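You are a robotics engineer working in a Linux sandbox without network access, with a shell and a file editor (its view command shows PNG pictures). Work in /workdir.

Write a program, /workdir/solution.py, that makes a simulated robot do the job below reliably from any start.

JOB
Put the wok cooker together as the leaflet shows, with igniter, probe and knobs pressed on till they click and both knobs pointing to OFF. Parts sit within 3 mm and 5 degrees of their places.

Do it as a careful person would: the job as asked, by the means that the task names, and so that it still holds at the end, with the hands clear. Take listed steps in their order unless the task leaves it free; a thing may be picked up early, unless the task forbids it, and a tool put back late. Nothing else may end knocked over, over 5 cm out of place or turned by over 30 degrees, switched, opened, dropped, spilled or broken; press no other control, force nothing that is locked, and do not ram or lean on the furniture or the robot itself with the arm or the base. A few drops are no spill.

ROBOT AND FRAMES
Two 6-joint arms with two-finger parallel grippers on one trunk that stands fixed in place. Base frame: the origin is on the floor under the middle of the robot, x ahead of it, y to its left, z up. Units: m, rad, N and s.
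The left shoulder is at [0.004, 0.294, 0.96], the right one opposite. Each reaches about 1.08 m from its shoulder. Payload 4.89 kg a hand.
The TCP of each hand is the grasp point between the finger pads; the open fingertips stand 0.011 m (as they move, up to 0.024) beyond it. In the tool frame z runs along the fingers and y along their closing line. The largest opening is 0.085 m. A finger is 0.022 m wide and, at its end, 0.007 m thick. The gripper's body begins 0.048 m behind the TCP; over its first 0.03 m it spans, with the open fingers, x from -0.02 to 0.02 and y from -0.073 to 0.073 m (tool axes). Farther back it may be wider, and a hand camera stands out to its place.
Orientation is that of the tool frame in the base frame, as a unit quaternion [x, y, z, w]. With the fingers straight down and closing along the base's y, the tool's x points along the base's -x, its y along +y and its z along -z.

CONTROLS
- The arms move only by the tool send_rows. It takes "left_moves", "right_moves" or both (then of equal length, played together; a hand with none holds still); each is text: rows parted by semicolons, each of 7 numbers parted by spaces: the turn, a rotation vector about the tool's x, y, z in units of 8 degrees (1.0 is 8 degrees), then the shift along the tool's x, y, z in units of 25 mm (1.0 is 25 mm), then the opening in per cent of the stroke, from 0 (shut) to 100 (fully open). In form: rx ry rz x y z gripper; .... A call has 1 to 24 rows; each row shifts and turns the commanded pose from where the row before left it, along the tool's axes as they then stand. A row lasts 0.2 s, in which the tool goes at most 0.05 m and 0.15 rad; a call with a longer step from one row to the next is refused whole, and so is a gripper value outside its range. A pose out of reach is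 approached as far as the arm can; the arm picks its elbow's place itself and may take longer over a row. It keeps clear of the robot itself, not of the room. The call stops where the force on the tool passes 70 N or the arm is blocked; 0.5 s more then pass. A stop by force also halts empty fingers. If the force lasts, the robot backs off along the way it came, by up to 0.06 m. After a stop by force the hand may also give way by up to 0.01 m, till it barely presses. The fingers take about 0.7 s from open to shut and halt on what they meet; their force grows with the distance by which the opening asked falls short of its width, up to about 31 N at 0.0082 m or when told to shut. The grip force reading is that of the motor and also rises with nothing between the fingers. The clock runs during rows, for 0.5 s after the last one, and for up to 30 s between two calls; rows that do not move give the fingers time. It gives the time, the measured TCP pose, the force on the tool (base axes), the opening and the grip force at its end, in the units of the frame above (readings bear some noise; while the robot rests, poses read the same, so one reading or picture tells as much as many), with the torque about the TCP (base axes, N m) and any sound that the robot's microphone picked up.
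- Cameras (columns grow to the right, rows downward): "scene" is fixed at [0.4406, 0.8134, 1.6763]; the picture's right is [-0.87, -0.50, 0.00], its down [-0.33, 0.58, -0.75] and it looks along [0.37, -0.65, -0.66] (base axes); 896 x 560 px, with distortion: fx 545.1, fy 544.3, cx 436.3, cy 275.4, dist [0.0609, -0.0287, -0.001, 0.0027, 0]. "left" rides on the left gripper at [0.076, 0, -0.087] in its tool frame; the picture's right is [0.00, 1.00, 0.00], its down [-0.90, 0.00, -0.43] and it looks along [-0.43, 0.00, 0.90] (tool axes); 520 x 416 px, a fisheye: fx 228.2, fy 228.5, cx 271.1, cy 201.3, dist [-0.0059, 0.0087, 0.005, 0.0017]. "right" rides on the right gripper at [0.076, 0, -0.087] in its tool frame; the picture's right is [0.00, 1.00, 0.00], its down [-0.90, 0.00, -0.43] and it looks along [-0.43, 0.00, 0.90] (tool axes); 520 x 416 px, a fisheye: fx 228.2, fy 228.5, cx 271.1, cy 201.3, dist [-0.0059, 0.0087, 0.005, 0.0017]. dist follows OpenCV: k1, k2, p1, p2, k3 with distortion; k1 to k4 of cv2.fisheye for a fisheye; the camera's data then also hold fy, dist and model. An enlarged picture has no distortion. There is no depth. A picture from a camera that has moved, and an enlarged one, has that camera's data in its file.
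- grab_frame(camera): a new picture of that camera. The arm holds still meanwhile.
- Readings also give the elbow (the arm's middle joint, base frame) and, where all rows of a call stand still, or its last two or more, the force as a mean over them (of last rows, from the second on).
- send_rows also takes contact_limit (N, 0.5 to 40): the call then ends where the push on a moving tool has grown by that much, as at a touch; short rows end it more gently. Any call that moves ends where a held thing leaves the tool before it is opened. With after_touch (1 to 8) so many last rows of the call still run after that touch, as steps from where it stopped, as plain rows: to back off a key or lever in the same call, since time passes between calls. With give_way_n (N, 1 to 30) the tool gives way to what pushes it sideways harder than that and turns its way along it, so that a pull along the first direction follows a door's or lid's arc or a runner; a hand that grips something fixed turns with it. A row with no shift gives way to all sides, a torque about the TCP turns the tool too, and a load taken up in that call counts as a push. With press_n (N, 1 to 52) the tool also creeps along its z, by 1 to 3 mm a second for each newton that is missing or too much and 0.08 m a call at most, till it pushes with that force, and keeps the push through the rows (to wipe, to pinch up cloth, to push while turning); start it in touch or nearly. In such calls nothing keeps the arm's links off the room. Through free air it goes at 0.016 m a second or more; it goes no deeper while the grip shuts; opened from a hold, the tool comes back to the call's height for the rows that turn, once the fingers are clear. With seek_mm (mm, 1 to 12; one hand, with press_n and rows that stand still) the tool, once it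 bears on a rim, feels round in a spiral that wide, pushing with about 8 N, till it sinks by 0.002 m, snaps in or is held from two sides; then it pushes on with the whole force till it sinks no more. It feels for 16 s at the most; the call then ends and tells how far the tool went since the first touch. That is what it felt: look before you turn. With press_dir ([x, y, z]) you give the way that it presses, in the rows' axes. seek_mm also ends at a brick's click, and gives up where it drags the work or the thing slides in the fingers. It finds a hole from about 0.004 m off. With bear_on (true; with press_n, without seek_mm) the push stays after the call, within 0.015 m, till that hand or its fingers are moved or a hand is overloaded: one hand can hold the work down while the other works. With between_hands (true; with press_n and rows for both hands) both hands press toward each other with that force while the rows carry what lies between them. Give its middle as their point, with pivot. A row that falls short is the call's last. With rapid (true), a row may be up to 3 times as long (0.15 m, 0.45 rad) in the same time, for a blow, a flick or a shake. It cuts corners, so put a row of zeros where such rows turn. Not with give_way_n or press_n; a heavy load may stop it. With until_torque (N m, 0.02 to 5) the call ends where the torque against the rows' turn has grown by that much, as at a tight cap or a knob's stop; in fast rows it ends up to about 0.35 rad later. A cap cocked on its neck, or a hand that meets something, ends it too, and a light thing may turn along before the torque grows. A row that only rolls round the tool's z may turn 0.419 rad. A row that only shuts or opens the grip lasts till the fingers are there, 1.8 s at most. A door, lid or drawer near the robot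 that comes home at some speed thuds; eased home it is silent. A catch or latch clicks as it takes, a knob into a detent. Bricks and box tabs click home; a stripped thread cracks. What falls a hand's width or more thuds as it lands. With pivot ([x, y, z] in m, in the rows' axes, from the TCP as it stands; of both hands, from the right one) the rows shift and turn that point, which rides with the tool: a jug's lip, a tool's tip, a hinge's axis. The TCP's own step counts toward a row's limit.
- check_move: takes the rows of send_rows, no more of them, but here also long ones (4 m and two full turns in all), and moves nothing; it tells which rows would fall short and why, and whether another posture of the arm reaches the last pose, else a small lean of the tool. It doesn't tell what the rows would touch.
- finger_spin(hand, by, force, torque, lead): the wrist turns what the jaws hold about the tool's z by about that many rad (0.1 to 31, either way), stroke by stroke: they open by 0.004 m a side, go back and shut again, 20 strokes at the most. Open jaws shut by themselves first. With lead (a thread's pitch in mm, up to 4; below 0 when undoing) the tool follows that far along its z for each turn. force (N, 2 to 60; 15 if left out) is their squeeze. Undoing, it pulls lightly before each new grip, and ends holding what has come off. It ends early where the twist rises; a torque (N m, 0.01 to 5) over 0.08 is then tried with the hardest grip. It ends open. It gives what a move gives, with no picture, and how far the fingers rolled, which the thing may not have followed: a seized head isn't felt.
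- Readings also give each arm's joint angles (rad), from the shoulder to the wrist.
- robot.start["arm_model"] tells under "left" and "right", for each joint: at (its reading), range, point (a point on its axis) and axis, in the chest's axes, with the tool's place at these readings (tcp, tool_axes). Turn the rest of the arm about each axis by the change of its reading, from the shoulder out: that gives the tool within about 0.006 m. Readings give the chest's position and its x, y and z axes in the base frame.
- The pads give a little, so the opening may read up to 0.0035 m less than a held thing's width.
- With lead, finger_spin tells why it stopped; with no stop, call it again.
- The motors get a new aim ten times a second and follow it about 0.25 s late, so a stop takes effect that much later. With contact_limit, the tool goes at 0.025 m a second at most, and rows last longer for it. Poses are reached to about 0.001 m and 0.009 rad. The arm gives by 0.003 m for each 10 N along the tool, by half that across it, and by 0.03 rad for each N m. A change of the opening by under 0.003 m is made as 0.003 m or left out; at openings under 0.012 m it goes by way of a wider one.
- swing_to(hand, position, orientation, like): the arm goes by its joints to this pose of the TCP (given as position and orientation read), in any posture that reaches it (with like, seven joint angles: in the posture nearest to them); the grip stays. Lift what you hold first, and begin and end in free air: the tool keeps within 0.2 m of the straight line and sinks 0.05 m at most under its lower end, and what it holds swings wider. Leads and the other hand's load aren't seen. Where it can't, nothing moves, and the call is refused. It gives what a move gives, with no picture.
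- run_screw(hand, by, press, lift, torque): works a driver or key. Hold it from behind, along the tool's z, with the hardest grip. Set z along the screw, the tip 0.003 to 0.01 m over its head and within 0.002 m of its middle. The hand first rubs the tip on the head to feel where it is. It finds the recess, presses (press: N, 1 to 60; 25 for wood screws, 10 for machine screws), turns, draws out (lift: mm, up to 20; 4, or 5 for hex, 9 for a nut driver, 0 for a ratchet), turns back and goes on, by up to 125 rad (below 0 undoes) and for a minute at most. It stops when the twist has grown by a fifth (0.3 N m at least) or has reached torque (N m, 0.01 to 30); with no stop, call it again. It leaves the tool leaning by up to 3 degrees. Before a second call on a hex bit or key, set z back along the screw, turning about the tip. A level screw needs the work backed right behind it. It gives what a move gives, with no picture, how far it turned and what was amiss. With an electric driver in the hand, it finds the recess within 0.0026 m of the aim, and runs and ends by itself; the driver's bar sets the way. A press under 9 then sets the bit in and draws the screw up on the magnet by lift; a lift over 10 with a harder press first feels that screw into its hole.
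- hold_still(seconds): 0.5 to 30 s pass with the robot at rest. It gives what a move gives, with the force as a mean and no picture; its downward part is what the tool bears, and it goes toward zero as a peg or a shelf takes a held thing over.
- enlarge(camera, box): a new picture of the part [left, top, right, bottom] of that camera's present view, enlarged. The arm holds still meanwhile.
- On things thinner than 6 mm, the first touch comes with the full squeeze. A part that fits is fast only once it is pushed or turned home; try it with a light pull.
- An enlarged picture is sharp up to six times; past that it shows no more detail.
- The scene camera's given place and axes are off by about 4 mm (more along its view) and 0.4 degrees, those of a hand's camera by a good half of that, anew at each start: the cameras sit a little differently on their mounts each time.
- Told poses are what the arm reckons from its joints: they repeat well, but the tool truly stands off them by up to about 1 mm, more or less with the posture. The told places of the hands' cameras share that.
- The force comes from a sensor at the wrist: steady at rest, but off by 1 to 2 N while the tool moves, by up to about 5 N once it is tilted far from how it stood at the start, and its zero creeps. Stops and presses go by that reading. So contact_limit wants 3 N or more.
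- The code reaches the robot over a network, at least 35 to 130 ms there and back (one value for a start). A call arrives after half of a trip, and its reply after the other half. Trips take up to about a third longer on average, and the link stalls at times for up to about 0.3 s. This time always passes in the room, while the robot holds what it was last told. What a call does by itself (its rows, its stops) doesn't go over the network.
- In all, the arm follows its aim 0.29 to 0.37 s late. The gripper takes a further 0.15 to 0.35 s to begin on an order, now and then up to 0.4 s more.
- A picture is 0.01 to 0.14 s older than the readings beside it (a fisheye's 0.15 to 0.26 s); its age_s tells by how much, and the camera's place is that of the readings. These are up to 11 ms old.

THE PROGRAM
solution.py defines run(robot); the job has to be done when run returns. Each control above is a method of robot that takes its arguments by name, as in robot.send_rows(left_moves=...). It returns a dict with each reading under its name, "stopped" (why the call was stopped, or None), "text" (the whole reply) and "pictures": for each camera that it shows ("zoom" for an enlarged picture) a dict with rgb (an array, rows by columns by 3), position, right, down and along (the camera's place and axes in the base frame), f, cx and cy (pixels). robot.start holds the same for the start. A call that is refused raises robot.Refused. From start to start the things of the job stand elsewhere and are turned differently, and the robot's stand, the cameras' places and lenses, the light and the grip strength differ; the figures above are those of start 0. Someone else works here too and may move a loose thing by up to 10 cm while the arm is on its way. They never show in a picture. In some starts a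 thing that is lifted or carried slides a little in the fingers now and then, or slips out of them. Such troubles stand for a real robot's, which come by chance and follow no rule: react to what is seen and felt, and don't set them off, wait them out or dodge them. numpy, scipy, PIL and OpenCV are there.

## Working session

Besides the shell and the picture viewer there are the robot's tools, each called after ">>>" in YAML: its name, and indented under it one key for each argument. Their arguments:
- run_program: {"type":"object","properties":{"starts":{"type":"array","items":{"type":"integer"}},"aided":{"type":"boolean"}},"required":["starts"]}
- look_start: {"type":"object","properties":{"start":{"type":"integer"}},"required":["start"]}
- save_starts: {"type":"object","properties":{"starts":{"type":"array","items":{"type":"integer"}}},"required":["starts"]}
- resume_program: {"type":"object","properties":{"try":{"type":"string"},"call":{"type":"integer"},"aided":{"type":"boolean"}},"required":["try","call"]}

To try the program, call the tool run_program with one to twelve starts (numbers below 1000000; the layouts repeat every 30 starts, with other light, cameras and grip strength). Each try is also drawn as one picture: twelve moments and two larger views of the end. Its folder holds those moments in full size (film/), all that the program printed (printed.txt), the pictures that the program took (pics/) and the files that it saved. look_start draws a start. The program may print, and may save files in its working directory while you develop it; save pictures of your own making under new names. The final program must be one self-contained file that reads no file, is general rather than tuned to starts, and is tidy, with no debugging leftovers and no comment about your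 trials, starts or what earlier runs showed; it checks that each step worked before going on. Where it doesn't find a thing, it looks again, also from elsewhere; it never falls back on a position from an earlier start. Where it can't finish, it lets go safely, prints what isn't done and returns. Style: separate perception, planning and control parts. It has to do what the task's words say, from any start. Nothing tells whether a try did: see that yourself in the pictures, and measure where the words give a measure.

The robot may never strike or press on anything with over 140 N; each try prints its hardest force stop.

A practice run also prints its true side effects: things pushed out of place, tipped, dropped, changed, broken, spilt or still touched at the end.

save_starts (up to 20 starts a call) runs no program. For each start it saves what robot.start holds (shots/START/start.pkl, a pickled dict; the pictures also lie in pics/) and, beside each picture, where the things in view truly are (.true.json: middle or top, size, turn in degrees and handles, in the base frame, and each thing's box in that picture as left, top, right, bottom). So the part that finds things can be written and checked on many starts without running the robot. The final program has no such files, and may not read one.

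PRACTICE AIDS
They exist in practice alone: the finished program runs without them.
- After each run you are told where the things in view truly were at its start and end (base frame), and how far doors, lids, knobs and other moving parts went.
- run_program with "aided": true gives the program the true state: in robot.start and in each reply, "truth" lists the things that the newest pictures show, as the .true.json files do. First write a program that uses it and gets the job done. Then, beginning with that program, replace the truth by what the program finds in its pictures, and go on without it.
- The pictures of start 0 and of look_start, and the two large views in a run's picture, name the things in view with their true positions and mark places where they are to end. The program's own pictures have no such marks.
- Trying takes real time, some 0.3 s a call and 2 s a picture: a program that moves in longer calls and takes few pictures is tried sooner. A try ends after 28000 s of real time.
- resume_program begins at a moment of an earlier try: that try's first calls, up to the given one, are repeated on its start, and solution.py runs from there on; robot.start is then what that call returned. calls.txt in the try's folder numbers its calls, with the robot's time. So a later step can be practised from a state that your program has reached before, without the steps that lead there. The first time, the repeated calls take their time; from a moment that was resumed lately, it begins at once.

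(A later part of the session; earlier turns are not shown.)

```bash
cd /workdir; cat src/35_scene.py src/37_tracking.py
```

```text
# ======================================================================================
# Perception: the scene and the search for things in it
# ======================================================================================

BOARD_HEIGHT = 12 * MM
SUSPECT_MERIT, SURE_MERIT = 0.7, 1.03  # a find between these has to reach CLOSE_MERIT in views from close by
CLOSE_MERIT = 0.85
BOARDS = [Shape([block(-width / 2, width / 2, length, -12, 0, drawn=[2, 3])])
          for width, length in ((239, 359), (209, 339))]
COOKER_SPOTS = ((brass, [(0, 0, 29)]), (brass, [(STEM_X, STEM_Y, 8)]), (brass, [(STEM_X, -STEM_Y, 8)]),
                (copper, [(0, -PIN_Y, STEP_Z)]))
COOKER_TOP = ((pale, [(x, y, 0) for x in (-165, -125, -20, 20) for y in (-90, -65, 65, 90)] + [(-150, 0, 0)] * 4),)


@dataclass(eq=False)
class Part:
    kind: Kind
    pose: np.ndarray
    seat: object = None      # where it has been fitted
    merit: float = 0.0       # how well it matched the pictures in which it was found
    inspected: bool = False  # whether it has been looked at from close by where it now is

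    @property
    def middle(self):
        return apply(self.pose, self.kind.shape.middle)


class Scene:
    """What is known of the cooker, the drying boards and the parts."""

    def __init__(self, cooker):
        self.cooker = cooker
        self.boards = {}  # shape -> pose
        self.parts = []

    @property
    def counter(self):
        return self.cooker[2, 3] - COOKER_HEIGHT

    @property
    def middle(self):
        return apply(self.cooker, COOKER.middle * [1, 1, 0])

    @property
    def front(self):
        """How far towards the robot the counter is known to reach."""
        return min(apply(T, shape.skin(8 * MM))[:, 0].min() for shape, T in self.fixtures())

    def loose(self):
        return [part for part in self.parts if not part.seat]

    def missing(self):
        """The kinds of the parts that the leaflet names and the scene lacks."""
        kinds = [seat.kind for step in LEAFLET for seat in step]
        for part in self.parts:
            kinds.remove(part.kind)
        return kinds

    def levels(self, low, high):
        """The heights at which a part may rest in a region."""
        levels = [self.counter, self.counter + BOARD_HEIGHT]
        inner = lattice(*(spaced(a + 0.03, b - 0.03, 0.01) for a, b in zip(low[:2], high[:2])), [self.counter + 0.03])
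        local = apply(inverse(self.cooker), inner.reshape(-1, 3))
        over = COOKER.solids[0].distance(local) < 0
        if over.any():
            on_burner = np.linalg.norm(local[:, :2], axis=1).min() < 0.06
            levels = levels * (not over.all()) + [self.cooker[2, 3] + z * MM for z in (0, 7, 17, 32)[:2 + 2 * on_burner]]
        return levels

    def fixtures(self):
        return [(COOKER, self.cooker), *self.boards.items()]

    def things(self, *left_out):
        return self.fixtures() + [(p.kind.shape, p.pose) for p in self.parts if p not in left_out]

    def distance(self, points, things, far=0.02):
        """Distance from the points to the counter and the things; it is exact up to far."""
        distance, far = points[:, 2] - self.counter, np.broadcast_to(far, len(points))
        boxes = [apply(T, lattice(*zip(*shape.bounds)).reshape(-1, 3)) for shape, T in things]
        low = np.flatnonzero(points[:, 2] - far < max(box[:, 2].max() for box in boxes))
        x, y, z, far = (np.ascontiguousarray(column[low]) for column in (*points.T, far))
        for (shape, T), box in zip(things, boxes):
            (mx, my, _), (hx, hy, _) = box.mean(0), np.ptp(box, axis=0) / 2
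            near = np.flatnonzero(np.abs(y - my) - far < hy)
            near = low[near[np.maximum(np.abs(x[near] - mx) - hx, z[near] - box[:, 2].max()) < far[near]]]
            if len(near):
                distance[near] = np.minimum(distance[near], shape.distance(apply(inverse(T), points[near])))
        return distance


def spot_match(spots, poses, views, slack):
    """How well coloured spots show in the views, for each of the poses; they may be off by slack (m)."""
    return np.mean([view.likeness(colour, slack)[view.cells(apply(poses, np.array(points) * MM))].mean(1)
                    for colour, points in spots for view in views], axis=0)


def distinct(shape, poses, scores, count, apart, is_round=False):
    """Indices of the best poses of which no two put the shape in nearly the same place."""
    marks = shape.middle + shape.radius * np.array([UP, -UP] if is_round else [UP, -UP, EX, -EX]) * 0.7
    order = np.argsort(-scores)[:4000]
    places, chosen = apply(poses[order], marks), []
    while len(order) and len(chosen) < count:
        chosen.append(order[0])
        keep = np.linalg.norm(places - places[0], axis=2).max(1) > apart
        order, places = order[keep], places[keep]
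    return chosen


def find_cooker(view, heights):
    """The best fit of the cooker in a view: its brass boss and stems suggest poses, and its edges decide."""
    size = max(int(5 * MM * view.f / view.distance), 2)
    solid = cv2.erode(view.likeness(brass), np.ones((size, size), np.uint8)) * view.clear
    blobs = cv2.connectedComponentsWithStats(np.uint8(solid > 0.5))[3][1:80]
    rays = np.column_stack([(blobs - view.centre) / view.f, np.ones(len(blobs))]) @ view.camera[:3, :3].T
    yaws = turn(np.arange(0, 360, 1.5)[:, None] * DEG * UP)
    poses = [poses_from(yaws, np.tile(view.eye + ray * (z + 25 * MM - view.eye[2]) / ray[2] - 25 * MM * UP, (240, 1)))
             for ray in rays if ray[2] < -0.2 for z in heights]
    if not poses:
        return None
    poses = np.concatenate(poses)
    scores = spot_match(COOKER_SPOTS, poses, [view], 2.5 * MM) + spot_match(COOKER_SPOTS, poses, [view], 6 * MM)
    scores *= spot_match(COOKER_TOP, poses, [view], 0) ** 2
    fits = [fit_pose(COOKER, poses[i], [view], np.array([10, 6, 4, 2, 1.5]) * MM, (0.02, (0.002, 0.002, 0.1)))
            for i in distinct(COOKER, poses, scores, 6, 0.012)]
    return max(fits, key=lambda fit: fit.support)


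def overhead(view, image, low, high, z, cell):
    """An image of a view laid onto a level plane, indexed by x and y; also where it is seen."""
    points = lattice(np.arange(low[0], high[0], cell), np.arange(low[1], high[1], cell), [z])[:, :, 0]
    pixels = view.project(points)[0]
    return view.sample(image, pixels), view.shows(pixels)


def find_board(scene, views, low, high):
    """Shape and fit of the green board that fills most of the region."""
    z, cell = scene.counter + BOARD_HEIGHT, 2 * MM
    maps, seen = zip(*(overhead(view, view.likeness(green), low, high, z, cell) for view in views))
    mask = np.sum(np.multiply(maps, seen), 0) > 0.6 * np.maximum(np.sum(seen, 0), 1)
    mask = cv2.morphologyEx(np.uint8(mask), cv2.MORPH_OPEN, np.ones((4, 4), np.uint8))
    labels, count = ndimage.label(ndimage.binary_dilation(mask, iterations=12))
    if not count:
        return None
    cells = np.argwhere(mask & (labels == 1 + np.argmax(np.bincount(labels.ravel())[1:])))
    centre, size, angle = cv2.minAreaRect(np.float32(cells))
    T = pose(turn(UP * (angle + 90 * (size[0] > size[1])) * DEG), [*(low[:2] + np.array(centre) * cell), z])
    fits = [(shape, fit_pose(shape, T, views, np.array([10, 5, 3]) * MM, ((0.02, 0.02, 1e-4), (1e-4, 1e-4, 0.1)),
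                             blockers=[(COOKER, scene.cooker)], colour=green, density=160)) for shape in BOARDS]
    return max(fits, key=lambda item: item[1].contour)


class Hull:
    """How surely each cell of a region is filled with a colour: every view that sees it has to show that colour."""

    CELL = 2.5 * MM

    def __init__(self, scene, views, colour, low, high):
        self.low = np.array([low[0], low[1], scene.counter])
        self.solitude = 2.0 if colour is white else 0.8  # much else is white, but those things are larger
        grid = lattice(*(np.arange(a, b, self.CELL, dtype=np.float32) for a, b in zip(self.low, high)))
        self.values = np.zeros(grid.shape[:3], np.float32)
        points, live = grid.reshape(-1, 3), np.arange(grid[..., 0].size)
        total, least, seen = np.zeros(len(live)), np.ones(len(live)), np.zeros(len(live))
        to_cooker = inverse(scene.cooker)
        for view in views:
            pixels = view.cells(points[live])
            value, shown = view.likeness(colour)[pixels], view.clear[pixels] > 0
            local = apply(to_cooker, points[live])
            enter, leave = COOKER.solids[0].crossing(local, apply(to_cooker, view.eye) - local)
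            shown &= (enter > leave) | (leave < 0)
            cells = live[shown]
            total[cells] += value[shown]
            least[cells] = np.minimum(least[cells], value[shown])
            seen[cells] += 1
            live = live[seen[live] - total[live] < 1.8]
        mean = total[live] / np.maximum(seen[live], 1)
        self.values.flat[live] = (0.35 * least[live] + 0.65 * mean ** 3) * (seen[live] >= min(2, len(views)))
        self.values[[0, -1]] = self.values[:, [0, -1]] = self.values[:, :, [0, -1]] = 0
        for shape, T in scene.things():
            self.erase(shape, T)

    def erase(self, shape, T):
        cells = np.argwhere(self.values > 0)
        cells = cells[np.linalg.norm(self.low + cells * self.CELL - apply(T, shape.middle), axis=1) < shape.radius + 0.01]
        inside = shape.distance(apply(inverse(T), self.low + cells * self.CELL)) < (0 if shape in BOARDS else 2.5 * MM)
        self.values[tuple(cells[inside].T)] = 0

    def at(self, points):
        index = np.clip(((points - self.low) / self.CELL + 0.5).astype(np.intp), 0, np.array(self.values.shape) - 1)
        return self.values[index[..., 0], index[..., 1], index[..., 2]]

    def match(self, shape, poses, probes=None):
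        inside, around = (points[:probes] for points in probe_points(shape))
        return self.at(apply(poses, inside)).mean(1) - self.solitude * self.at(apply(poses, around)).mean(1)


@lru_cache(None)
def probe_points(shape):
    """Points spread through a shape's inside, and through a shell around it."""
    low, high = shape.bounds
    points = lattice(*(spaced(a - 8 * MM, b + 8 * MM, 1.5 * MM) for a, b in zip(low, high))).reshape(-1, 3)
    distance = shape.distance(points)

    def spread(points, count):
        chosen, gap = [len(points) // 2], np.full(len(points), np.inf)
        while len(chosen) < count:
            gap = np.minimum(gap, np.linalg.norm(points - points[chosen[-1]], axis=1))
            chosen.append(np.argmax(gap))
        return points[chosen]

    return spread(points[distance < -1.4 * MM], 60), spread(points[np.abs(distance - 5.5 * MM) < 1.5 * MM], 90)


def edge_match(shape, poses, views, blur):
    """How well the shape's creases lie along picture edges, for each of many poses; self-hiding is ignored."""
    creases = shape.creases(2 * MM)
    picked = np.random.default_rng(0).permutation(len(creases[0]))[:72]
    points, tangents, a, b, convex = (column[picked] for column in creases)
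    total, count = np.zeros(len(poses)), np.zeros(len(poses))
    for view in views:
        to_camera = np.float32(inverse(view.camera) @ poses)
        eyes = -np.einsum("nij,ni->nj", to_camera[:, :3, :3], to_camera[:, :3, 3])
        front_a, front_b = (eyes @ n.T > np.sum(n * points, 1) for n in (a, b))
        facing = np.where(convex, front_a | front_b, front_a & front_b)
        p = to_camera[:, :3, :3] @ np.float32(points.T) + to_camera[:, :3, 3:]
        t = to_camera[:, :3, :3] @ np.float32(tangents.T)
        x, y = p[:, 0] / p[:, 2], p[:, 1] / p[:, 2]
        along = (t[:, 0] - x * t[:, 2]) - 1j * (t[:, 1] - y * t[:, 2])
        u, v = (np.clip(c * view.f + view.centre[k] + 0.5, 0, view.size[k] - 1).astype(np.int32)
                for k, c in enumerate((x, y)))
        facing &= view.clear[v, u] > 0
        total -= np.sum((view.edge_field(blur)[v, u] * along * along).real / (np.abs(along) ** 2 + 0.05) * facing, 1)
        count += facing.sum(1)
    return total / np.maximum(count, 20 * len(views))


def climb(shape, T, score, random):
    """A better pose near T by random steps that shrink."""
    for size in (1, 1, 0.7, 0.5, 0.35):
        steps = random.normal(size=(60, 6)) * size * np.repeat([2.2 * MM, min(3.5 * MM / shape.radius, 0.15)], 3)
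        steps[0] = 0
        rotations = turn(steps[:, 3:]) @ T[:3, :3]
        poses = poses_from(rotations, apply(T, shape.middle) + steps[:, :3] - rotations @ shape.middle)
        T = poses[np.argmax(score(poses))]
    return T


def unrest(scene, kind, T, left_out=()):
    """How far (m) the part is from resting: sunk in, hovering, or leaning past the places that bear it."""
    skin = apply(T, kind.shape.skin(3 * MM if kind.shape.radius < 0.04 else 5 * MM))
    gaps = scene.distance(skin, scene.things(*left_out))
    bearing = cv2.convexHull(np.float32(skin[gaps < max(gaps.min(), 0) + 0.1 * kind.shape.radius, :2]))
    overhang = -cv2.pointPolygonTest(bearing, tuple(apply(T, probe_points(kind.shape)[0].mean(0))[:2]), True)
    return max(abs(gaps.min()) - 2.5 * MM, 0) + max(overhang - 1.5 * MM, 0)


def levelled(kind, T):
    """The nearest pose in which the part's axis is upright or, for one that may lie on its side, level."""
    axis = T[:3, 2]
    lying = ON_SIDE in kind.rests and abs(axis[2]) < 0.7
    return turned_about(T, turn_onto(axis, unit(axis * [1, 1, 0]) if lying else UP), apply(T, kind.shape.middle))


def fit_part(kind, T, views, scene, reaches=(4, 2.5, 1.2), spread=(0.01, 0.25), left_out=(), **options):
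    middle = apply(T, kind.shape.middle)
    blockers = [(shape, place) for shape, place in scene.things(*left_out) if shape not in BOARDS
                and np.linalg.norm(apply(place, shape.middle) - middle) < shape.radius + kind.shape.radius + 0.03]
    return fit_pose(kind.shape, T, views, np.array(reaches) * MM, spread, blockers=blockers, colour=kind.colour,
                    **options)


class Search:
    """Finds parts in a region from several views of it."""

    def __init__(self, scene, views, low, high, levels, hints=()):
        self.scene, self.views, self.low, self.high, self.levels = scene, views, low, high, levels
        self.hints = hints  # parts as they were last known
        self.decoys = []    # (kind, place) of look-alikes
        self.hulls = {}
        self.random = np.random.default_rng(0)

    def hull(self, colour):
        if colour not in self.hulls:
            top = [*self.high[:2], max(self.levels) + (0.075 if colour is black else 0.045)]
            self.hulls[colour] = Hull(self.scene, self.views, colour, self.low, top)
        return self.hulls[colour]

    def colour_match(self, kind, poses, slack=1.5 * MM, probes=None):
        match = 0.5 if kind.colour is None else self.hull(kind.colour).match(kind.shape, poses, probes)
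        if kind.spots:
            match = match + spot_match(kind.spots, poses, self.views, slack) - 0.6
        return match

    def looks(self, kind, poses, blur):
        edges = 0 if kind.shape is PLUG else 1  # a plug shows hardly any creases
        return np.concatenate([self.colour_match(kind, batch, blur)
                               + (edges and edge_match(kind.shape, batch, self.views, blur))
                               for batch in np.array_split(poses, len(poses) // 3000 + 1)])

    def resting_poses(self, kind, budget):
        """Poses in which the part would rest on one of the levels, with its inside in its colour if it has one."""
        if kind.colour is None:
            axes = (np.arange(a + 0.6 * kind.shape.radius, b, 5 * MM) for a, b in zip(self.low[:2], self.high[:2]))
            return poses_from(np.eye(3), lattice(*axes, self.levels).reshape(-1, 3))
        hull, inside = self.hull(kind.colour), probe_points(kind.shape)[0][:6]
        anchors = self.low[:2] + np.argwhere(hull.values[::2, ::2].max(2) > 0.2) * 2 * hull.CELL
        found = [np.zeros((0, 4, 4))]
        for rest, level in itertools.product(kind.rests, self.levels):
            R = turn(np.array(rest) * DEG)
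            height = level - (kind.shape.skin(4 * MM) @ R[2]).min()
            count = 1 if kind.round and not any(rest) else 40 if kind.shape.radius > 0.04 else 18
            for yawed in turn(np.outer(np.arange(count), UP) * 2 * np.pi / count) @ R:
                offsets = inside @ yawed.T
                positions = np.column_stack([anchors - offsets[0, :2], np.full(len(anchors), height)])
                positions = positions[hull.at(positions + offsets[0]) > 0.1]
                poses = poses_from(yawed, positions[hull.at(positions[:, None] + offsets).mean(1) > 0.18])
                if len(poses):
                    found.append(poses[np.argsort(-self.colour_match(kind, poses, 4 * MM, 20))[:budget // count]])
        return np.concatenate(found)

    def candidates(self, kind, count, budget):
        poses = self.resting_poses(kind, budget)
        for place in (place for other, place in self.decoys if other is kind):
            poses = poses[np.linalg.norm(apply(poses, kind.shape.middle[None])[:, 0] - place, axis=1) > 0.025]
        hinted = [part.pose for part in self.hints if part.kind is kind]
        if not len(poses):
            return [(kind, fit_part(kind, T, self.views, self.scene)) for T in hinted]
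        apart = min(0.35 * kind.shape.radius, 0.015)
        chosen = distinct(kind.shape, poses, self.looks(kind, poses, 3 * MM), 10 + 10 * count, apart, kind.round)
        poses = np.array([climb(kind.shape, T, lambda p: self.looks(kind, p, 1.5 * MM), self.random)
                          for T in [*poses[chosen], *3 * hinted]])
        chosen = distinct(kind.shape, poses, self.looks(kind, poses, 1.5 * MM), 2 + 2 * count, apart / 2, kind.round)
        return [(kind, fit_part(kind, T, self.views, self.scene)) for T in [*poses[chosen], *hinted]]

    def merit(self, kind, fit):
        return (fit.contour + float(np.squeeze(self.colour_match(kind, fit.pose[None])))
                - min(40 * unrest(self.scene, kind, fit.pose), 0.6))

    def polished(self, kind, fit):
        """The best of a fit and its rivals: level, and for the plugs end for end."""
        flat = levelled(kind, fit.pose)
        starts = [flat] if angle_between(flat[:3, 2], fit.pose[:3, 2]) < 45 * DEG else []
        if kind.shape is PLUG:
            about = apply(flat, 10 * MM * UP)
            starts += [turned_about(flat, turn(UP * yaw * DEG), about) for yaw in (20, -20, 180, 160, 200)]
        rivals = [fit_part(kind, T, self.views, self.scene, spread=(0.01, (1e-3, 1e-3, 0.3))) for T in starts]
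        margin = 0.15 if kind.shape is PLUG else 0.02
        return max(rivals + [fit], key=lambda rival: self.merit(kind, rival) - margin * (rival is fit))

    def find(self, wanted, enough):
        """Add as many of the wanted kinds to the scene as can be found with enough merit; gives the new parts."""
        wanted, found = list(wanted), []
        for hull, part in itertools.product(self.hulls.values(), self.scene.parts):
            hull.erase(part.kind.shape, part.pose)
        for budget, breadth, least in ((1600, 1, max(enough, SURE_MERIT)), (8000, 3, enough)):
            pool = [item for kind in dict.fromkeys(wanted)
                    for item in self.candidates(kind, wanted.count(kind) + breadth - 1, budget)]
            while pool:
                merits = [self.merit(*item) for item in pool]
                kind, fit = pool.pop(int(np.argmax(merits)))
                if max(merits) < least - 0.35:
                    break
                fit = self.polished(kind, fit)
                merit = self.merit(kind, fit)
                if merit >= least:
                    found.append(Part(kind, fit.pose, merit=merit))
                    self.scene.parts.append(found[-1])
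                    wanted.remove(kind)
                    for hull in self.hulls.values():
                        hull.erase(kind.shape, fit.pose)
                    pool = [item for item in pool if item[0] in wanted]
        return found


def nearest_equivalent(kind, T, like):
    """The pose T, for a round part spun about its axis to come nearest to another pose."""
    return pose(turn_onto(like[:3, 2], T[:3, 2]) @ like[:3, :3], T[:3, 3]) if kind.round else T


def mismatch(kind, A, B):
    """By how far and by what angle two poses of a part differ."""
    A = nearest_equivalent(kind, A, B)
    return (np.linalg.norm(apply(A, kind.shape.middle) - apply(B, kind.shape.middle)),
            np.linalg.norm(turn_vector(A[:3, :3] @ B[:3, :3].T)))


def best_fit(fits):
    return max(fits, key=lambda fit: fit.quality)


def refit_resting(scene, part, views):
    """Fit a part that is expected to rest about where it was last seen."""
    axis = abs(part.pose[2, 2])
    lean = 0.01 if axis > 0.998 or part.kind.shape is PLUG and axis < 0.1 else 0.05
    spread = ((6 * MM, 6 * MM, 0.7 * MM), (lean, lean, 0.15))
    return best_fit(fit_part(part.kind, shifted(part.pose, np.array(offset) * MM), views, scene, (3, 2, 1.2, 0.8),
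                             spread, [part], prior=part.pose, density=140)
                    for offset in ((0, 0, 0), (3, 0, 0), (-3, 0, 0), (0, 3, 0), (0, -3, 0)))


def tip_settled(scene, part, views):
    """The pose of a lying plug, or that pose end for end if its seam and tip then fit the views better."""
    axis = part.pose[:3, 2]
    flipped = turned_about(part.pose, turn(np.pi * unit(UP - axis[2] * axis)), apply(part.pose, 10 * MM * UP))
    lean = 0.002 if abs(axis[2]) < 0.05 else 0.1
    return best_fit(fit_part(part.kind, shifted(T, axis * slide * MM), views, scene, (2.5, 1.5, 0.8),
                             (4 * MM, (lean, lean, 0.1)), [part], density=140)
                    for T in (part.pose, flipped) for slide in (-2, 0, 2)).pose


def centred_between_pads(held, grip):
    """The part's pose in the tool frame once the pads have shut on it and have squared it up."""
    ideal = inverse(grip.tool)
    pads = np.array([0, 0, fingertip(grip.width) - PAD_HOLD])
    swing = turn_vector(held[:3, :3] @ ideal[:3, :3].T) * EY
    slide = (apply(held @ grip.tool, pads) - pads) * [1, 0, 1]
    return shifted(turned_about(ideal, turn(swing), pads), slide)


def fit_held(kind, held, view):
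    """Fit a part in the hand, where it may have slid between the pads; held is its expected pose in the tool frame."""
    tool, opening = view.hand
    pads = np.array([0, 0, fingertip(opening) - PAD_HOLD])
    sag = 0.05 if kind.shape.radius > 0.055 and kind.round else 0.01  # a ring gripped by its wall hangs a little
    down = unit(-tool[2, :3] * [1, 0, 1])

    def fit_from(drop, aside, swing, slide, play):
        offset = (drop * down + aside * np.cross(EY, down)) * MM
        start = tool @ shifted(turned_about(held, turn(EY * swing * DEG), pads), offset)
        return fit_pose(kind.shape, start, [view], np.array([2.5, 1.6, 1, 0.7]) * MM,
                        ((slide, 0.4 * MM, slide), (sag, play, 0.015)), axes=tool[:3, :3],
                        about=apply(inverse(held), pads), density=140)

    firm = fit_from(0, 0, 0, 0.7 * MM, 0.02)
    slid = best_fit(fit_from(*start, 2 * MM, 0.07)
                    for start in [(drop, 0, swing) for drop in (-3, 0, 4, 8) for swing in (0, -8, 8, -18, 18)]
                    + [(0, aside, 0) for aside in (-4, 4)])
    return slid if slid.quality > 1.1 * firm.quality + 0.05 else firm


def fit_assembly(scene, views, place, left_out=()):
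    """Fit the cooker, with the parts that are seated close to a place; the other parts may hide some of it."""
    solids, blockers = list(COOKER.solids), []
    for part in scene.parts:
        if part.seat and part not in left_out and np.linalg.norm(part.pose[:2, 3] - place[:2]) < 0.04:
            solids += [solid.placed(part.seat.place) for solid in part.kind.shape.solids]
        elif np.linalg.norm(part.middle - scene.middle) < 0.25:
            blockers.append((part.kind.shape, part.pose))
    spread = ((2.5 * MM, 2.5 * MM, 0.6 * MM), (0.003, 0.003, 0.006))
    return fit_pose(Shape(solids, COOKER.marks), scene.cooker, views, np.array([4, 2.5, 1.5, 0.8]) * MM, spread,
                    about=apply(inverse(scene.cooker), place), blockers=blockers, density=600)


def registered(scene, view, place, left_out):
    """The view with its camera moved so that the cooker shows in it just where the scene has it."""
    moved = copy.copy(view)
    moved.clear = view.clear
    moved.camera = scene.cooker @ inverse(fit_assembly(scene, [view], place, left_out).pose) @ view.camera
    return moved


def fit_seated(scene, part, target, views):
    """Fit a part that should sit at the target."""
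    blockers = [thing for thing in scene.things(part) if thing[0] not in BOARDS]
    return fit_pose(part.kind.shape, target, views, np.array([3, 2, 1.2, 0.8]) * MM, (2 * MM, 0.06),
                    blockers=blockers, density=160)
```

```bash
cd /workdir; cat src/20_models.py src/25_colours.py src/30_edges.py
```

```text
# ======================================================================================
# Models: the gripper, the cooker and its parts (outlines in mm)
# ======================================================================================

STROKE = 85.3 * MM
DOWN = np.diag([-1.0, 1.0, -1.0])  # fingers straight down, camera towards the robot


def fingertip(opening):
    """How far the fingertips stand beyond the TCP; they swing on parallel links."""
    return np.sqrt((57.15 * MM) ** 2 - (opening / 2 - 6 * MM) ** 2) - 32.75 * MM


def finger_corners(opening):
    """Convex pieces, as corners in the tool frame, that hide things from the hand's own camera."""
    h, tip = opening / 2 / MM, fingertip(opening) / MM
    pieces = [lattice([-20, 20], [-26, 26], [-75, -50])]
    for side in (-1, 1):
        knuckle = lattice([-17, 17], [side * (h + 2), side * (h + 34)], [tip - 57, tip - 38])
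        pieces += [lattice([-11, 11], [side * h, side * (h + 6.5)], [tip - 38, tip - 1]),
                   lattice([-8, 8], [side * h, side * (h + 13)], [tip - 43, tip - 7]),
                   np.vstack([knuckle, lattice([-20, 20], [side * 5, side * 75], [-80, -75])])]
    return [piece.reshape(-1, 3) * MM for piece in pieces]


@lru_cache(None)
def hand_spheres(opening):
    """Spheres (x, y, z, radius, clearance wished for) in the tool frame that cover the gripper and its camera."""
    h, tip = opening / 2 / MM, fingertip(opening) / MM
    groups = [([0], [-20, 0, 20], [-68, -90], [21], [8]),
              ([0], [0], [-112, -140, -170, -200], [42], [15]),
              ([-45], [-8, 8], [-95, -112], [16], [12]),
              ([78], [-8, 8], [-98], [23], [12]),
              ([52], [0], [-115], [18], [12])]
    for side in (-1, 1):
        pad = [side * (h + 3.25)]
        groups += [([-11, -4, 4, 11], [side * h, side * (h + 6.5)], [tip], [0], [2.2]),
                   ([-7.75, 0, 7.75], pad, [tip - 4], [3.25], [3]),
                   ([-7.75, 0, 7.75], pad, tip - np.arange(8.5, 37, 5.2), [3.25], [3]),
                   ([-2.5, 2.5], [side * (h + 6.7)], tip - np.arange(13, 40, 8), [6], [3]),
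                   ([-8, 8], [side * (h + 10), side * (h + 24)], [tip - 48], [9.5], [5]),
                   ([-9, 9], [side * (h / 2 + 11), side * (0.7 * h + 32)], [tip / 2 - 61], [11], [6]),
                   ([-8, 8], [side * (0.4 * h + 44)], [-86], [13], [8])]
    return np.vstack([lattice(*group).reshape(-1, 5) for group in groups]) * MM


class Wire(Shape):
    """Marks alone."""
    middle, radius = np.zeros(3), 0.05


def open_hand_sights():
    """Edges of the open gripper that its camera always sees, in the tool frame."""
    marks = []
    for s in (-1, 1):
        lines = [[(11, 44.13, 3), (11, 44.13, -26.17), (11, 49.23, -26.17), (11, 49.23, 3)],
                 [(11, 44.13, -26.17), (7, 44.13, -26.17)], [(-11, 42.63, -25), (-11, 42.63, 1)],
                 [(4, 42.63, 11.25), (-3, 42.63, 11.25)],
                 [(9, 1, -49.42), (9, 8, -47.53), (9, 15.7, -47.53), (9, 15.7, -50.5)]]
        for line in lines:
            marks += line_mark(np.array(line) * (1, s, 1), unit((1, 0, -1)), closed=False)
    return Wire([], marks)


def on_cooker(x=0.0, y=0.0, z=0.0, yaw=0.0):
    """A pose in the cooker's frame (mm, degrees): origin on its top under the burner, x away from the knobs."""
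    return pose(turn(UP * yaw * DEG), np.array([x, y, z]) * MM)


COOKER_HEIGHT = 62 * MM
PIN_Y, STEP_Z, STEM_X, STEM_Y, SOCKET_R = 28.5, 17, -152, 40, 116
SOCKET_YAWS = (45, -45, 135, -135)


def cooker_shape():
    solids = [block(-178, 121, 249, -62, 0, drawn=[]),
              Lathe([(0, 0), (50, 0), (50, 10), (48, 12), (37.5, 12), (37.5, STEP_Z - 2), (35.5, STEP_Z),
                     (11, STEP_Z), (11, 27.5), (9.5, 29), (0, 29)])]
    marks = []
    for s in (-1, 1):
        solids += [Lathe([(0, STEP_Z), (2.1, STEP_Z), (2.1, 28.2), (1.4, 28.9), (0, 28.9)],
                         on_cooker(0, s * PIN_Y), drawn=[1, 2]),
                   Lathe([(0, 0), (3, 0), (3, 13.1), (2.1, 14), (0, 14)], on_cooker(STEM_X, s * STEM_Y), drawn=[1, 2])]
        marks += round_mark(0, s * PIN_Y, STEP_Z, 6) + bar_mark(-131.5, -124.5, s * STEM_Y, 3, 0.2)
    for yaw in SOCKET_YAWS:
        frame = on_cooker(yaw=yaw) @ on_cooker(SOCKET_R)
        solids.append(block(-25.6, 25.6, 27.2, 0, 7, frame, drawn=[0, 1]))
        rims = bar_mark(-25.6, 25.6, 0, 27.2, 9) + bar_mark(-22.6, 22.6, 0, 21.2, 7)
        marks += [(apply(frame, a), apply(frame, b), normal) for a, b, normal in rims]
    return Shape(solids, marks)


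COOKER = cooker_shape()
PLUG = Shape([Lathe([(2.2, 0), (7, 0), (7, 19.7), (2.7, 22.8), (1.2, 22.8), (1.2, 27.7), (0, 27.7), (0, 13), (2.2, 13)],
                    drawn=range(6))], girdle_mark(13, 7))
BOWL = Shape([Lathe([(50.8, 0), (86, 0), (86, 15.7), (82.9, 15.7), (82.9, 5.5), (50.8, 2.2)])])
BRASS_CROWN = Shape([Lathe([(11.6, 0), (19, 0), (19, 21.6), (11.6, 21.6)])])
GREY_CROWN = Shape([Lathe([(38.2, 0), (57, 0), (57, 19.6), (38.2, 19.6)])])
CAP = Shape([Lathe([(0, 0), (11, 0), (11, 6.8), (19.5, 6.8), (19.5, 13.8), (10, 15.7), (0, 16)], drawn=[1, 3, 4])])
RING = Shape([Lathe([(58, 0), (61.4, 0), (61.4, 11.6), (40, 11.6), (40, 6.3), (58, 6.3)], drawn=[1, 2, 3, 4])])
SUPPORT = Shape([block(-22, 22, 20, 0, 13.5),
                 Prism([(-18, 13.5), (12, 13.5), (18, 45.5), (66, 48.5), (66, 54.5), (0, 63.6), (-10, 63.6)], 12)])
KNOB = Shape([Lathe([(0, 0), (19, 0), (19, 7.5), (0, 7.5)]), block(-17.7, 17.7, 13.7, 7.5, 23.8)],
             bar_mark(0, 17.2, 0, 4, 24.1))


# ======================================================================================
# Perception: colours
# ======================================================================================

def ramp(value, low, high):
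    return np.clip((value - low) / (high - low), 0, 1)


def lead(view, a, b):
    """By what share colour channel a leads channel b."""
    first, second = view.smooth[..., a], view.smooth[..., b]
    return (first - second) / (first + second + 20)


def green(view):
    return ramp(lead(view, 1, 0), 0.10, 0.18) * ramp(lead(view, 1, 2), 0.0, 0.05)


def copper(view):
    over_blue = lead(view, 0, 2)
    return ramp(over_blue, 0.1, 0.22) * ramp(lead(view, 0, 1) / over_blue.clip(0.05), 0.22, 0.32)


def brass(view):
    return ramp(lead(view, 1, 2), 0.15, 0.28) * ramp(lead(view, 1, 0), 0.2, 0.12) * ramp(lead(view, 0, 1), 0.22, 0.16)


def pale(view):
    return ramp(view.smooth.min(2) / view.smooth.max(2).clip(1), 0.6, 0.75) * ramp(view.smooth.min(2), 50, 90)


def white(view):
    value = view.smooth.min(2)
    contrast = value / (view.surroundings(value, cv2.MORPH_OPEN, 0.035) + 10)
    bright = value / min(view.level, 165) + 0.3 * ramp(contrast, 1.3, 1.7)
    return ramp(bright, 0.75, 1.3) * (0.3 + 0.7 * ramp(contrast, 1.05, 1.45))


def black(view):
    value = view.smooth.max(2)
    around = view.surroundings(value, cv2.MORPH_CLOSE, 0.07)
    dark = ramp(value / view.level, 1.05, 0.65) * (0.55 + 0.45 * ramp(value / (around + 1), 0.9, 0.5))
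    dark *= ramp(lead(view, 1, 0), 0.18, 0.1) * ramp(lead(view, 0, 2), 0.2, 0.1)
    return view.surroundings(dark, cv2.MORPH_CLOSE, 0.0075)


# ======================================================================================
# Perception: pictures and edge fitting
# ======================================================================================

def camera_pose(picture):
    axes = np.column_stack([picture["right"], picture["down"], picture["along"]])
    return pose(Rotation.from_matrix(axes).as_matrix(), picture["position"])


class View:
    """An undistorted picture with its camera's pose and the things that hide part of it."""

    def __init__(self, picture, camera, hand=None, distance=0.2):
        self.rgb = picture["rgb"]
        self.f, self.centre = picture["f"], np.array([picture["cx"], picture["cy"]], float)
        self.size = np.array(self.rgb.shape[1::-1])
        self.camera = camera
        self.hand = hand  # (tool pose, opening) of the gripper in the picture
        self.distance = distance  # to what is looked at
        self.maps = {}

    @property
    def eye(self):
        return self.camera[:3, 3]

    @cached_property
    def smooth(self):
        return cv2.GaussianBlur(self.rgb.astype(np.float32), (0, 0), 0.7)

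    @cached_property
    def level(self):
        """The picture's usual brightness."""
        return np.percentile(self.smooth.max(2), 60)

    def surroundings(self, image, operation, width):
        """The image with all that is narrower than width (m) closed or opened away."""
        size = int(np.clip(width * self.f / self.distance, 5, 301)) | 1
        return cv2.morphologyEx(cv2.medianBlur(image, 3), operation, np.ones((size, size), np.uint8))

    def likeness(self, colour, slack=0.0):
        """How much each pixel, or the best one within slack (m) of it, has the colour."""
        if (colour, slack) not in self.maps:
            size = int(2 * slack * self.f / self.distance) | 1
            self.maps[colour, slack] = (cv2.dilate(self.likeness(colour), np.ones((size, size), np.uint8)) * self.clear
                                        if slack else colour(self).astype(np.float32))
        return self.maps[colour, slack]

    def cells(self, points):
        """Rows and columns of the pixels nearest to the points."""
        index = np.clip(self.project(points)[0] + 0.5, 0, self.size - 1).astype(np.intp)
        return index[..., 1], index[..., 0]

    def edge_field(self, blur):
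        """Edge strength as a complex number whose angle is twice that of the gradient; blur is in metres."""
        if blur not in self.maps:
            image = np.log(self.smooth + 20)
            doubled = np.mean((cv2.Sobel(image, -1, 1, 0) + 1j * cv2.Sobel(image, -1, 0, 1)) ** 2, 2)
            doubled *= self.clear / (np.abs(doubled) + 0.15)
            sigma = max(blur * self.f / self.distance, 0.8)
            field = cv2.GaussianBlur(np.dstack([doubled.real, doubled.imag]).astype(np.float32), (0, 0), sigma)
            self.maps[blur] = field.view(np.complex64)[..., 0] * np.float32(np.hypot(1, sigma / 1.5))
        return self.maps[blur]

    def project(self, points):
        p = (points - self.eye) @ self.camera[:3, :3]
        depth = np.maximum(p[..., 2], 1e-3)
        return p[..., :2] * (self.f / depth)[..., None] + self.centre, depth

    @cached_property
    def clear(self):
        """1 where the gripper does not stand in the picture."""
        mask = np.ones(self.rgb.shape[:2], np.uint8)
        if self.hand is not None:
            tool, opening = self.hand
            for corners in finger_corners(opening):
                pixels = np.clip(self.project(apply(tool, corners))[0], -4000, 4000)
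                cv2.fillConvexPoly(mask, cv2.convexHull(np.int32(pixels.round())), 0)
        mask[[0, -1]], mask[:, [0, -1]] = 0, 0
        return cv2.erode(mask, np.ones((5, 5), np.uint8))

    def shows(self, pixels):
        index = np.clip(pixels + 0.5, 0, self.size - 1).astype(np.intp)
        return self.clear[index[..., 1], index[..., 0]] > 0

    @staticmethod
    def sample(image, pixels):
        """Bilinear samples of an image at pixels of any leading shape."""
        rows = np.float32(pixels.reshape(len(pixels), -1, 2))
        values = cv2.remap(image, rows, None, cv2.INTER_LINEAR, borderMode=cv2.BORDER_REPLICATE)
        return values.reshape(pixels.shape[:-1] + image.shape[2:])


@dataclass
class Traces:
    """A model's edge samples in one view, each with the likeliest picture edges across it."""
    index: np.ndarray      # which of the model's samples
    points: np.ndarray     # base frame
    normals: np.ndarray    # in the picture, pointing off the model
    gain: np.ndarray       # pixels along the normal per metre of movement of the point
    scale: np.ndarray      # pixels per metre
    contour: np.ndarray
    offsets: np.ndarray    # pixels from the sample to each candidate edge
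    strengths: np.ndarray  # 0 to 1


def visible_edges(shape, T, view, step, blockers=()):
    """The model's edge samples that the view shows: index, points, tangents, outward directions, contour flags."""
    eye = apply(inverse(T), view.eye)
    points, tangents, outward, facing, contour = shape.edges(eye, step)
    index = np.flatnonzero(facing & view.shows(view.project(apply(T, points))[0]))
    starts = points[index] + outward[index] * 0.5 * MM + unit(eye - points[index]) * 0.5 * MM
    index = index[~shape.blocks(starts, eye)]
    for other, place in blockers:
        starts = apply(inverse(place) @ T, points[index] + unit(eye - points[index]) * 2.5 * MM)
        index = index[~other.blocks(starts, apply(inverse(place), view.eye))]
    R = T[:3, :3].T
    return index, apply(T, points[index]), tangents[index] @ R, outward[index] @ R, contour[index]


def trace_edges(shape, T, view, step, reach, blockers=(), colour=None):
    """Look for picture edges within reach (m) across the model's edges; a contour must leave the colour."""
    index, points, tangents, outward, contour = visible_edges(shape, T, view, step, blockers)
    if len(index) < 4:
        return None
    pixels, depth = view.project(points)
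    along = unit(view.project(points + tangents * 1e-4)[0] - pixels)
    normals = along[:, ::-1] * [1, -1]
    normals *= np.where(np.sum(normals * (view.project(points + outward * 1e-4)[0] - pixels), 1) < 0, -1, 1)[:, None]
    scale = view.f / depth
    in_camera = np.column_stack([normals, -np.sum(normals * (pixels - view.centre), 1) / view.f])
    gain = in_camera @ view.camera[:3, :3].T * scale[:, None]

    span = int(np.clip(reach * np.median(scale), 3, 60)) + 3
    across = np.arange(-span, span + 1)
    length = np.linspace(-1, 1, 5) * np.clip(0.4 * step * np.median(scale), 1.5, 4)
    grid = (pixels[:, None, None] + across[:, None, None] * normals[:, None, None]
            + length[:, None] * along[:, None, None])
    profile = view.sample(view.smooth, grid).mean(2)
    slope = np.linalg.norm(profile[:, 2:] - profile[:, :-2], axis=2)
    level = ndimage.uniform_filter1d(profile.mean(2), 5, axis=1)[:, 2:-2]
    before, here, after = slope[:, :-2], slope[:, 1:-1], slope[:, 2:]
    contrast = here / (level + 25)
    strength = np.where((here >= before) & (here > after), contrast ** 2 / (contrast ** 2 + 0.13 ** 2), 0)
    strength *= view.shows(grid[:, 2:-2, 2])
    if colour is not None:
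        likeness = view.sample(view.likeness(colour), grid).mean(2)
        drop = likeness[:, :-4] - likeness[:, 4:]
        strength *= np.where(contour[:, None], np.clip(0.35 + 2 * drop, 0.1, 1), 0.6)
    place = across[2:-2] + 0.5 * (before - after) / np.minimum(before - 2 * here + after, -1e-6)
    best = np.argsort(-strength * np.exp(-0.5 * (across[2:-2] / span) ** 2), axis=1)[:, :4]
    return Traces(index, points, normals, gain, scale, contour,
                  np.clip(np.take_along_axis(place, best, 1), -span, span), np.take_along_axis(strength, best, 1))


def solve_traces(jacobian, offsets, strengths, widths, information, prior_offset):
    """Robust least squares for the parameter step that brings the samples onto picture edges."""
    step = np.zeros(jacobian.shape[1])
    for width in widths:
        residual = offsets - (jacobian @ step)[:, None]
        weight = strengths * np.exp(-0.5 * (residual / width[:, None]) ** 2)
        weight /= weight.sum(1, keepdims=True) + 0.15
        weight /= (3 * width[:, None]) ** 2
        normal = (jacobian.T * weight.sum(1)) @ jacobian + information
        step = np.linalg.solve(normal, jacobian.T @ np.sum(weight * offsets, 1) + information @ prior_offset)
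    return step


@dataclass
class Fit:
    pose: np.ndarray
    support: float   # share of the visible model edges that lie on picture edges
    contour: float   # the same for its contour alone
    count: int

    @property
    def quality(self):
        return self.support + self.contour


def fit_pose(shape, T, views, reaches, spread, prior=None, axes=np.eye(3), about=None, blockers=(), colour=None,
             density=90):
    """Refine a pose so that the shape's edges lie on the pictures' edges.

    reaches are the search widths of the rounds. spread gives the standard deviations (m, rad) of the prior pose,
    each one number or three along the axes, at the point about (the shape's middle if left out). Each view may
    slide a little, as arm poses are not exact.
    """
    prior, about = T if prior is None else prior, shape.middle if about is None else about
    step = round(float(np.clip(2 * np.pi * shape.radius / density, 1.2 * MM, 8 * MM)), 4)
    deviations = np.concatenate([np.broadcast_to(s, 3) for s in spread])
    slide_deviation = 0.45 * MM if len(views) > 1 else 1e-7
    information = np.diag(np.concatenate([deviations, np.full(2 * len(views), slide_deviation)]) ** -2.0)
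    slides = np.zeros(2 * len(views))
    result = Fit(T, 0.0, 0.0, 0)
    for reach in reaches:
        middle = apply(T, about)
        rows = []
        for k, view in enumerate(views):
            traces = trace_edges(shape, T, view, step, reach, blockers, colour)
            if traces is not None:
                jacobian = np.zeros((len(traces.index), len(information)))
                jacobian[:, :3] = traces.gain @ axes
                jacobian[:, 3:6] = np.cross(traces.points - middle, traces.gain) @ axes
                jacobian[:, 6 + 2 * k:8 + 2 * k] = traces.normals * traces.scale[:, None]
                rows.append((jacobian, traces.offsets - (jacobian[:, 6:] @ slides)[:, None], traces.strengths,
                             traces.scale, traces.contour))
        if not rows:
            return Fit(T, 0.0, 0.0, 0)
        jacobian, offsets, strengths, scale, contour = (np.concatenate(column) for column in zip(*rows))
        widths = [np.maximum(reach * scale * share, 0.6) for share in (0.6, 0.6, 0.45, 0.35, 0.25, 0.2, 0.15, 0.15)]
        to_prior = np.concatenate([(apply(prior, about) - middle) @ axes,
                                   turn_vector(prior[:3, :3] @ T[:3, :3].T) @ axes, -slides])
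        change = solve_traces(jacobian, offsets, strengths, widths, information, to_prior)
        T = shifted(turned_about(T, turn(axes @ change[3:6]), middle), axes @ change[:3])
        slides += change[6:]
        miss = (offsets - (jacobian @ change)[:, None]) / np.maximum(0.3 * MM * scale, 0.8)[:, None]
        agreement = np.max(strengths * np.exp(-0.5 * miss ** 2), axis=1)
        result = Fit(T, agreement.mean(), agreement[contour].mean() if contour.any() else 0.0, len(agreement))
    return result


def calibrate_mount(picture, told_mount):
    """The camera's true pose on its hand, from a picture of the open fingers; None if they cannot be made out."""
    sights, view = open_hand_sights(), View(picture, told_mount)

    def fit_from(T, reaches):
        return fit_pose(sights, T, [view], np.array(reaches) * MM, (4 * MM, 0.005), np.eye(4), density=240)

    rough = [fit_from(pose(None, np.array(offset) * MM), (4, 2.5, 1.2))
             for offset in itertools.product((-4, 0, 4), (-2.5, 2.5), (-4, 0, 4))]
    best = fit_from(max(rough, key=lambda fit: fit.support).pose, (1, 0.7, 0.5))
    return inverse(best.pose) @ told_mount if best.support > 0.6 else None
```

```bash
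cd /workdir; cat dev/show.py; cat dev/t_held.py; python3 dev/show.py 013_6 51 58 75 s420 c3
```

```text
"""show.py run_start idx idx ... : montage of logged fits"""
exec(open('/workdir/dev/env.py').read())
def load(run): return pickle.load(open(f'/workdir/runs/{run.replace("_","_start")}/log.pkl','rb'))
def unpack(p):
    rgb=cv2.imdecode(np.frombuffer(p['jpg'],np.uint8),1)[...,::-1].copy()
    return View(dict(rgb=rgb,f=p['f'],cx=p['cx'],cy=p['cy']),p['camera'],p['hand'],p['distance'])
def unscene(d):
    sc=Scene(shifted(d['cooker'],UP*(d['counter']+COOKER_HEIGHT-d['cooker'][2,3]))); sc.boards={BOARDS[i]:T for i,T in d['boards']}; seats=[s for st in LEAFLET for s in st]
    sc.parts=[Part(globals()[k],T,None if s is None else seats[s]) for k,T,s in d['parts']]; return sc
if __name__=='__main__':
    ims=[]; size=380; cols=4
    for a in sys.argv[1:]:
        if '_' in a: L=load(a); continue
        if a[0]=='s': size=int(a[1:]); continue
        if a[0]=='c': cols=int(a[1:]); continue
        raw=a.endswith('r'); a=a.rstrip('r'); i,_,sel=a.partition(':'); l=L[int(i)]
        vs=l[5] if l[0]=='fit' else l[2]
        if sel: vs=[vs[int(k)] for k in sel]
        for p in vs:
            v=unpack(p); im=gam(v.rgb[...,::-1]).copy()
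            if raw: pass
            elif l[0]=='fit': overlay(globals()[l[2]],l[3],v,.002,im=im)
            else:
                for q in unscene(l[3]).parts: overlay(q.kind.shape,q.pose,v,.003,im=im)
            cv2.putText(im,a+' '+l[1],(5,22),0,.7,(0,255,255),2); ims.append(im)
    mont(ims,min(cols,len(ims)),size)
__name__='x'; exec(open('/workdir/dev/show.py').read())
import collections
KN={k.name:k for k in (IGNITER,PROBE,DRIP_BOWL,SMALL_CROWN,LARGE_CROWN,FLAME_CAP,FLAME_RING,FINGER,GAS_KNOB)}
def entries(runs,prefix):
    for r in runs:
        for f in sorted(glob.glob(f'/workdir/runs/{r}*/log.pkl')):
            L=pickle.load(open(f,'rb')); tag=f.split('/')[-2].replace('start','')[1:]
            for i,l in enumerate(L):
                if l[0]=='fit' and l[1].startswith(prefix): yield tag,i,l,L
def truth_of(l,c):
    if not l[7]: return None
    t=min((t for t in l[7] if 'centre' in t and 'body' not in t['name'] and l[1].split()[-1] in t['name']),key=lambda t:np.linalg.norm(t['centre']-c),default=None)
    return t
```

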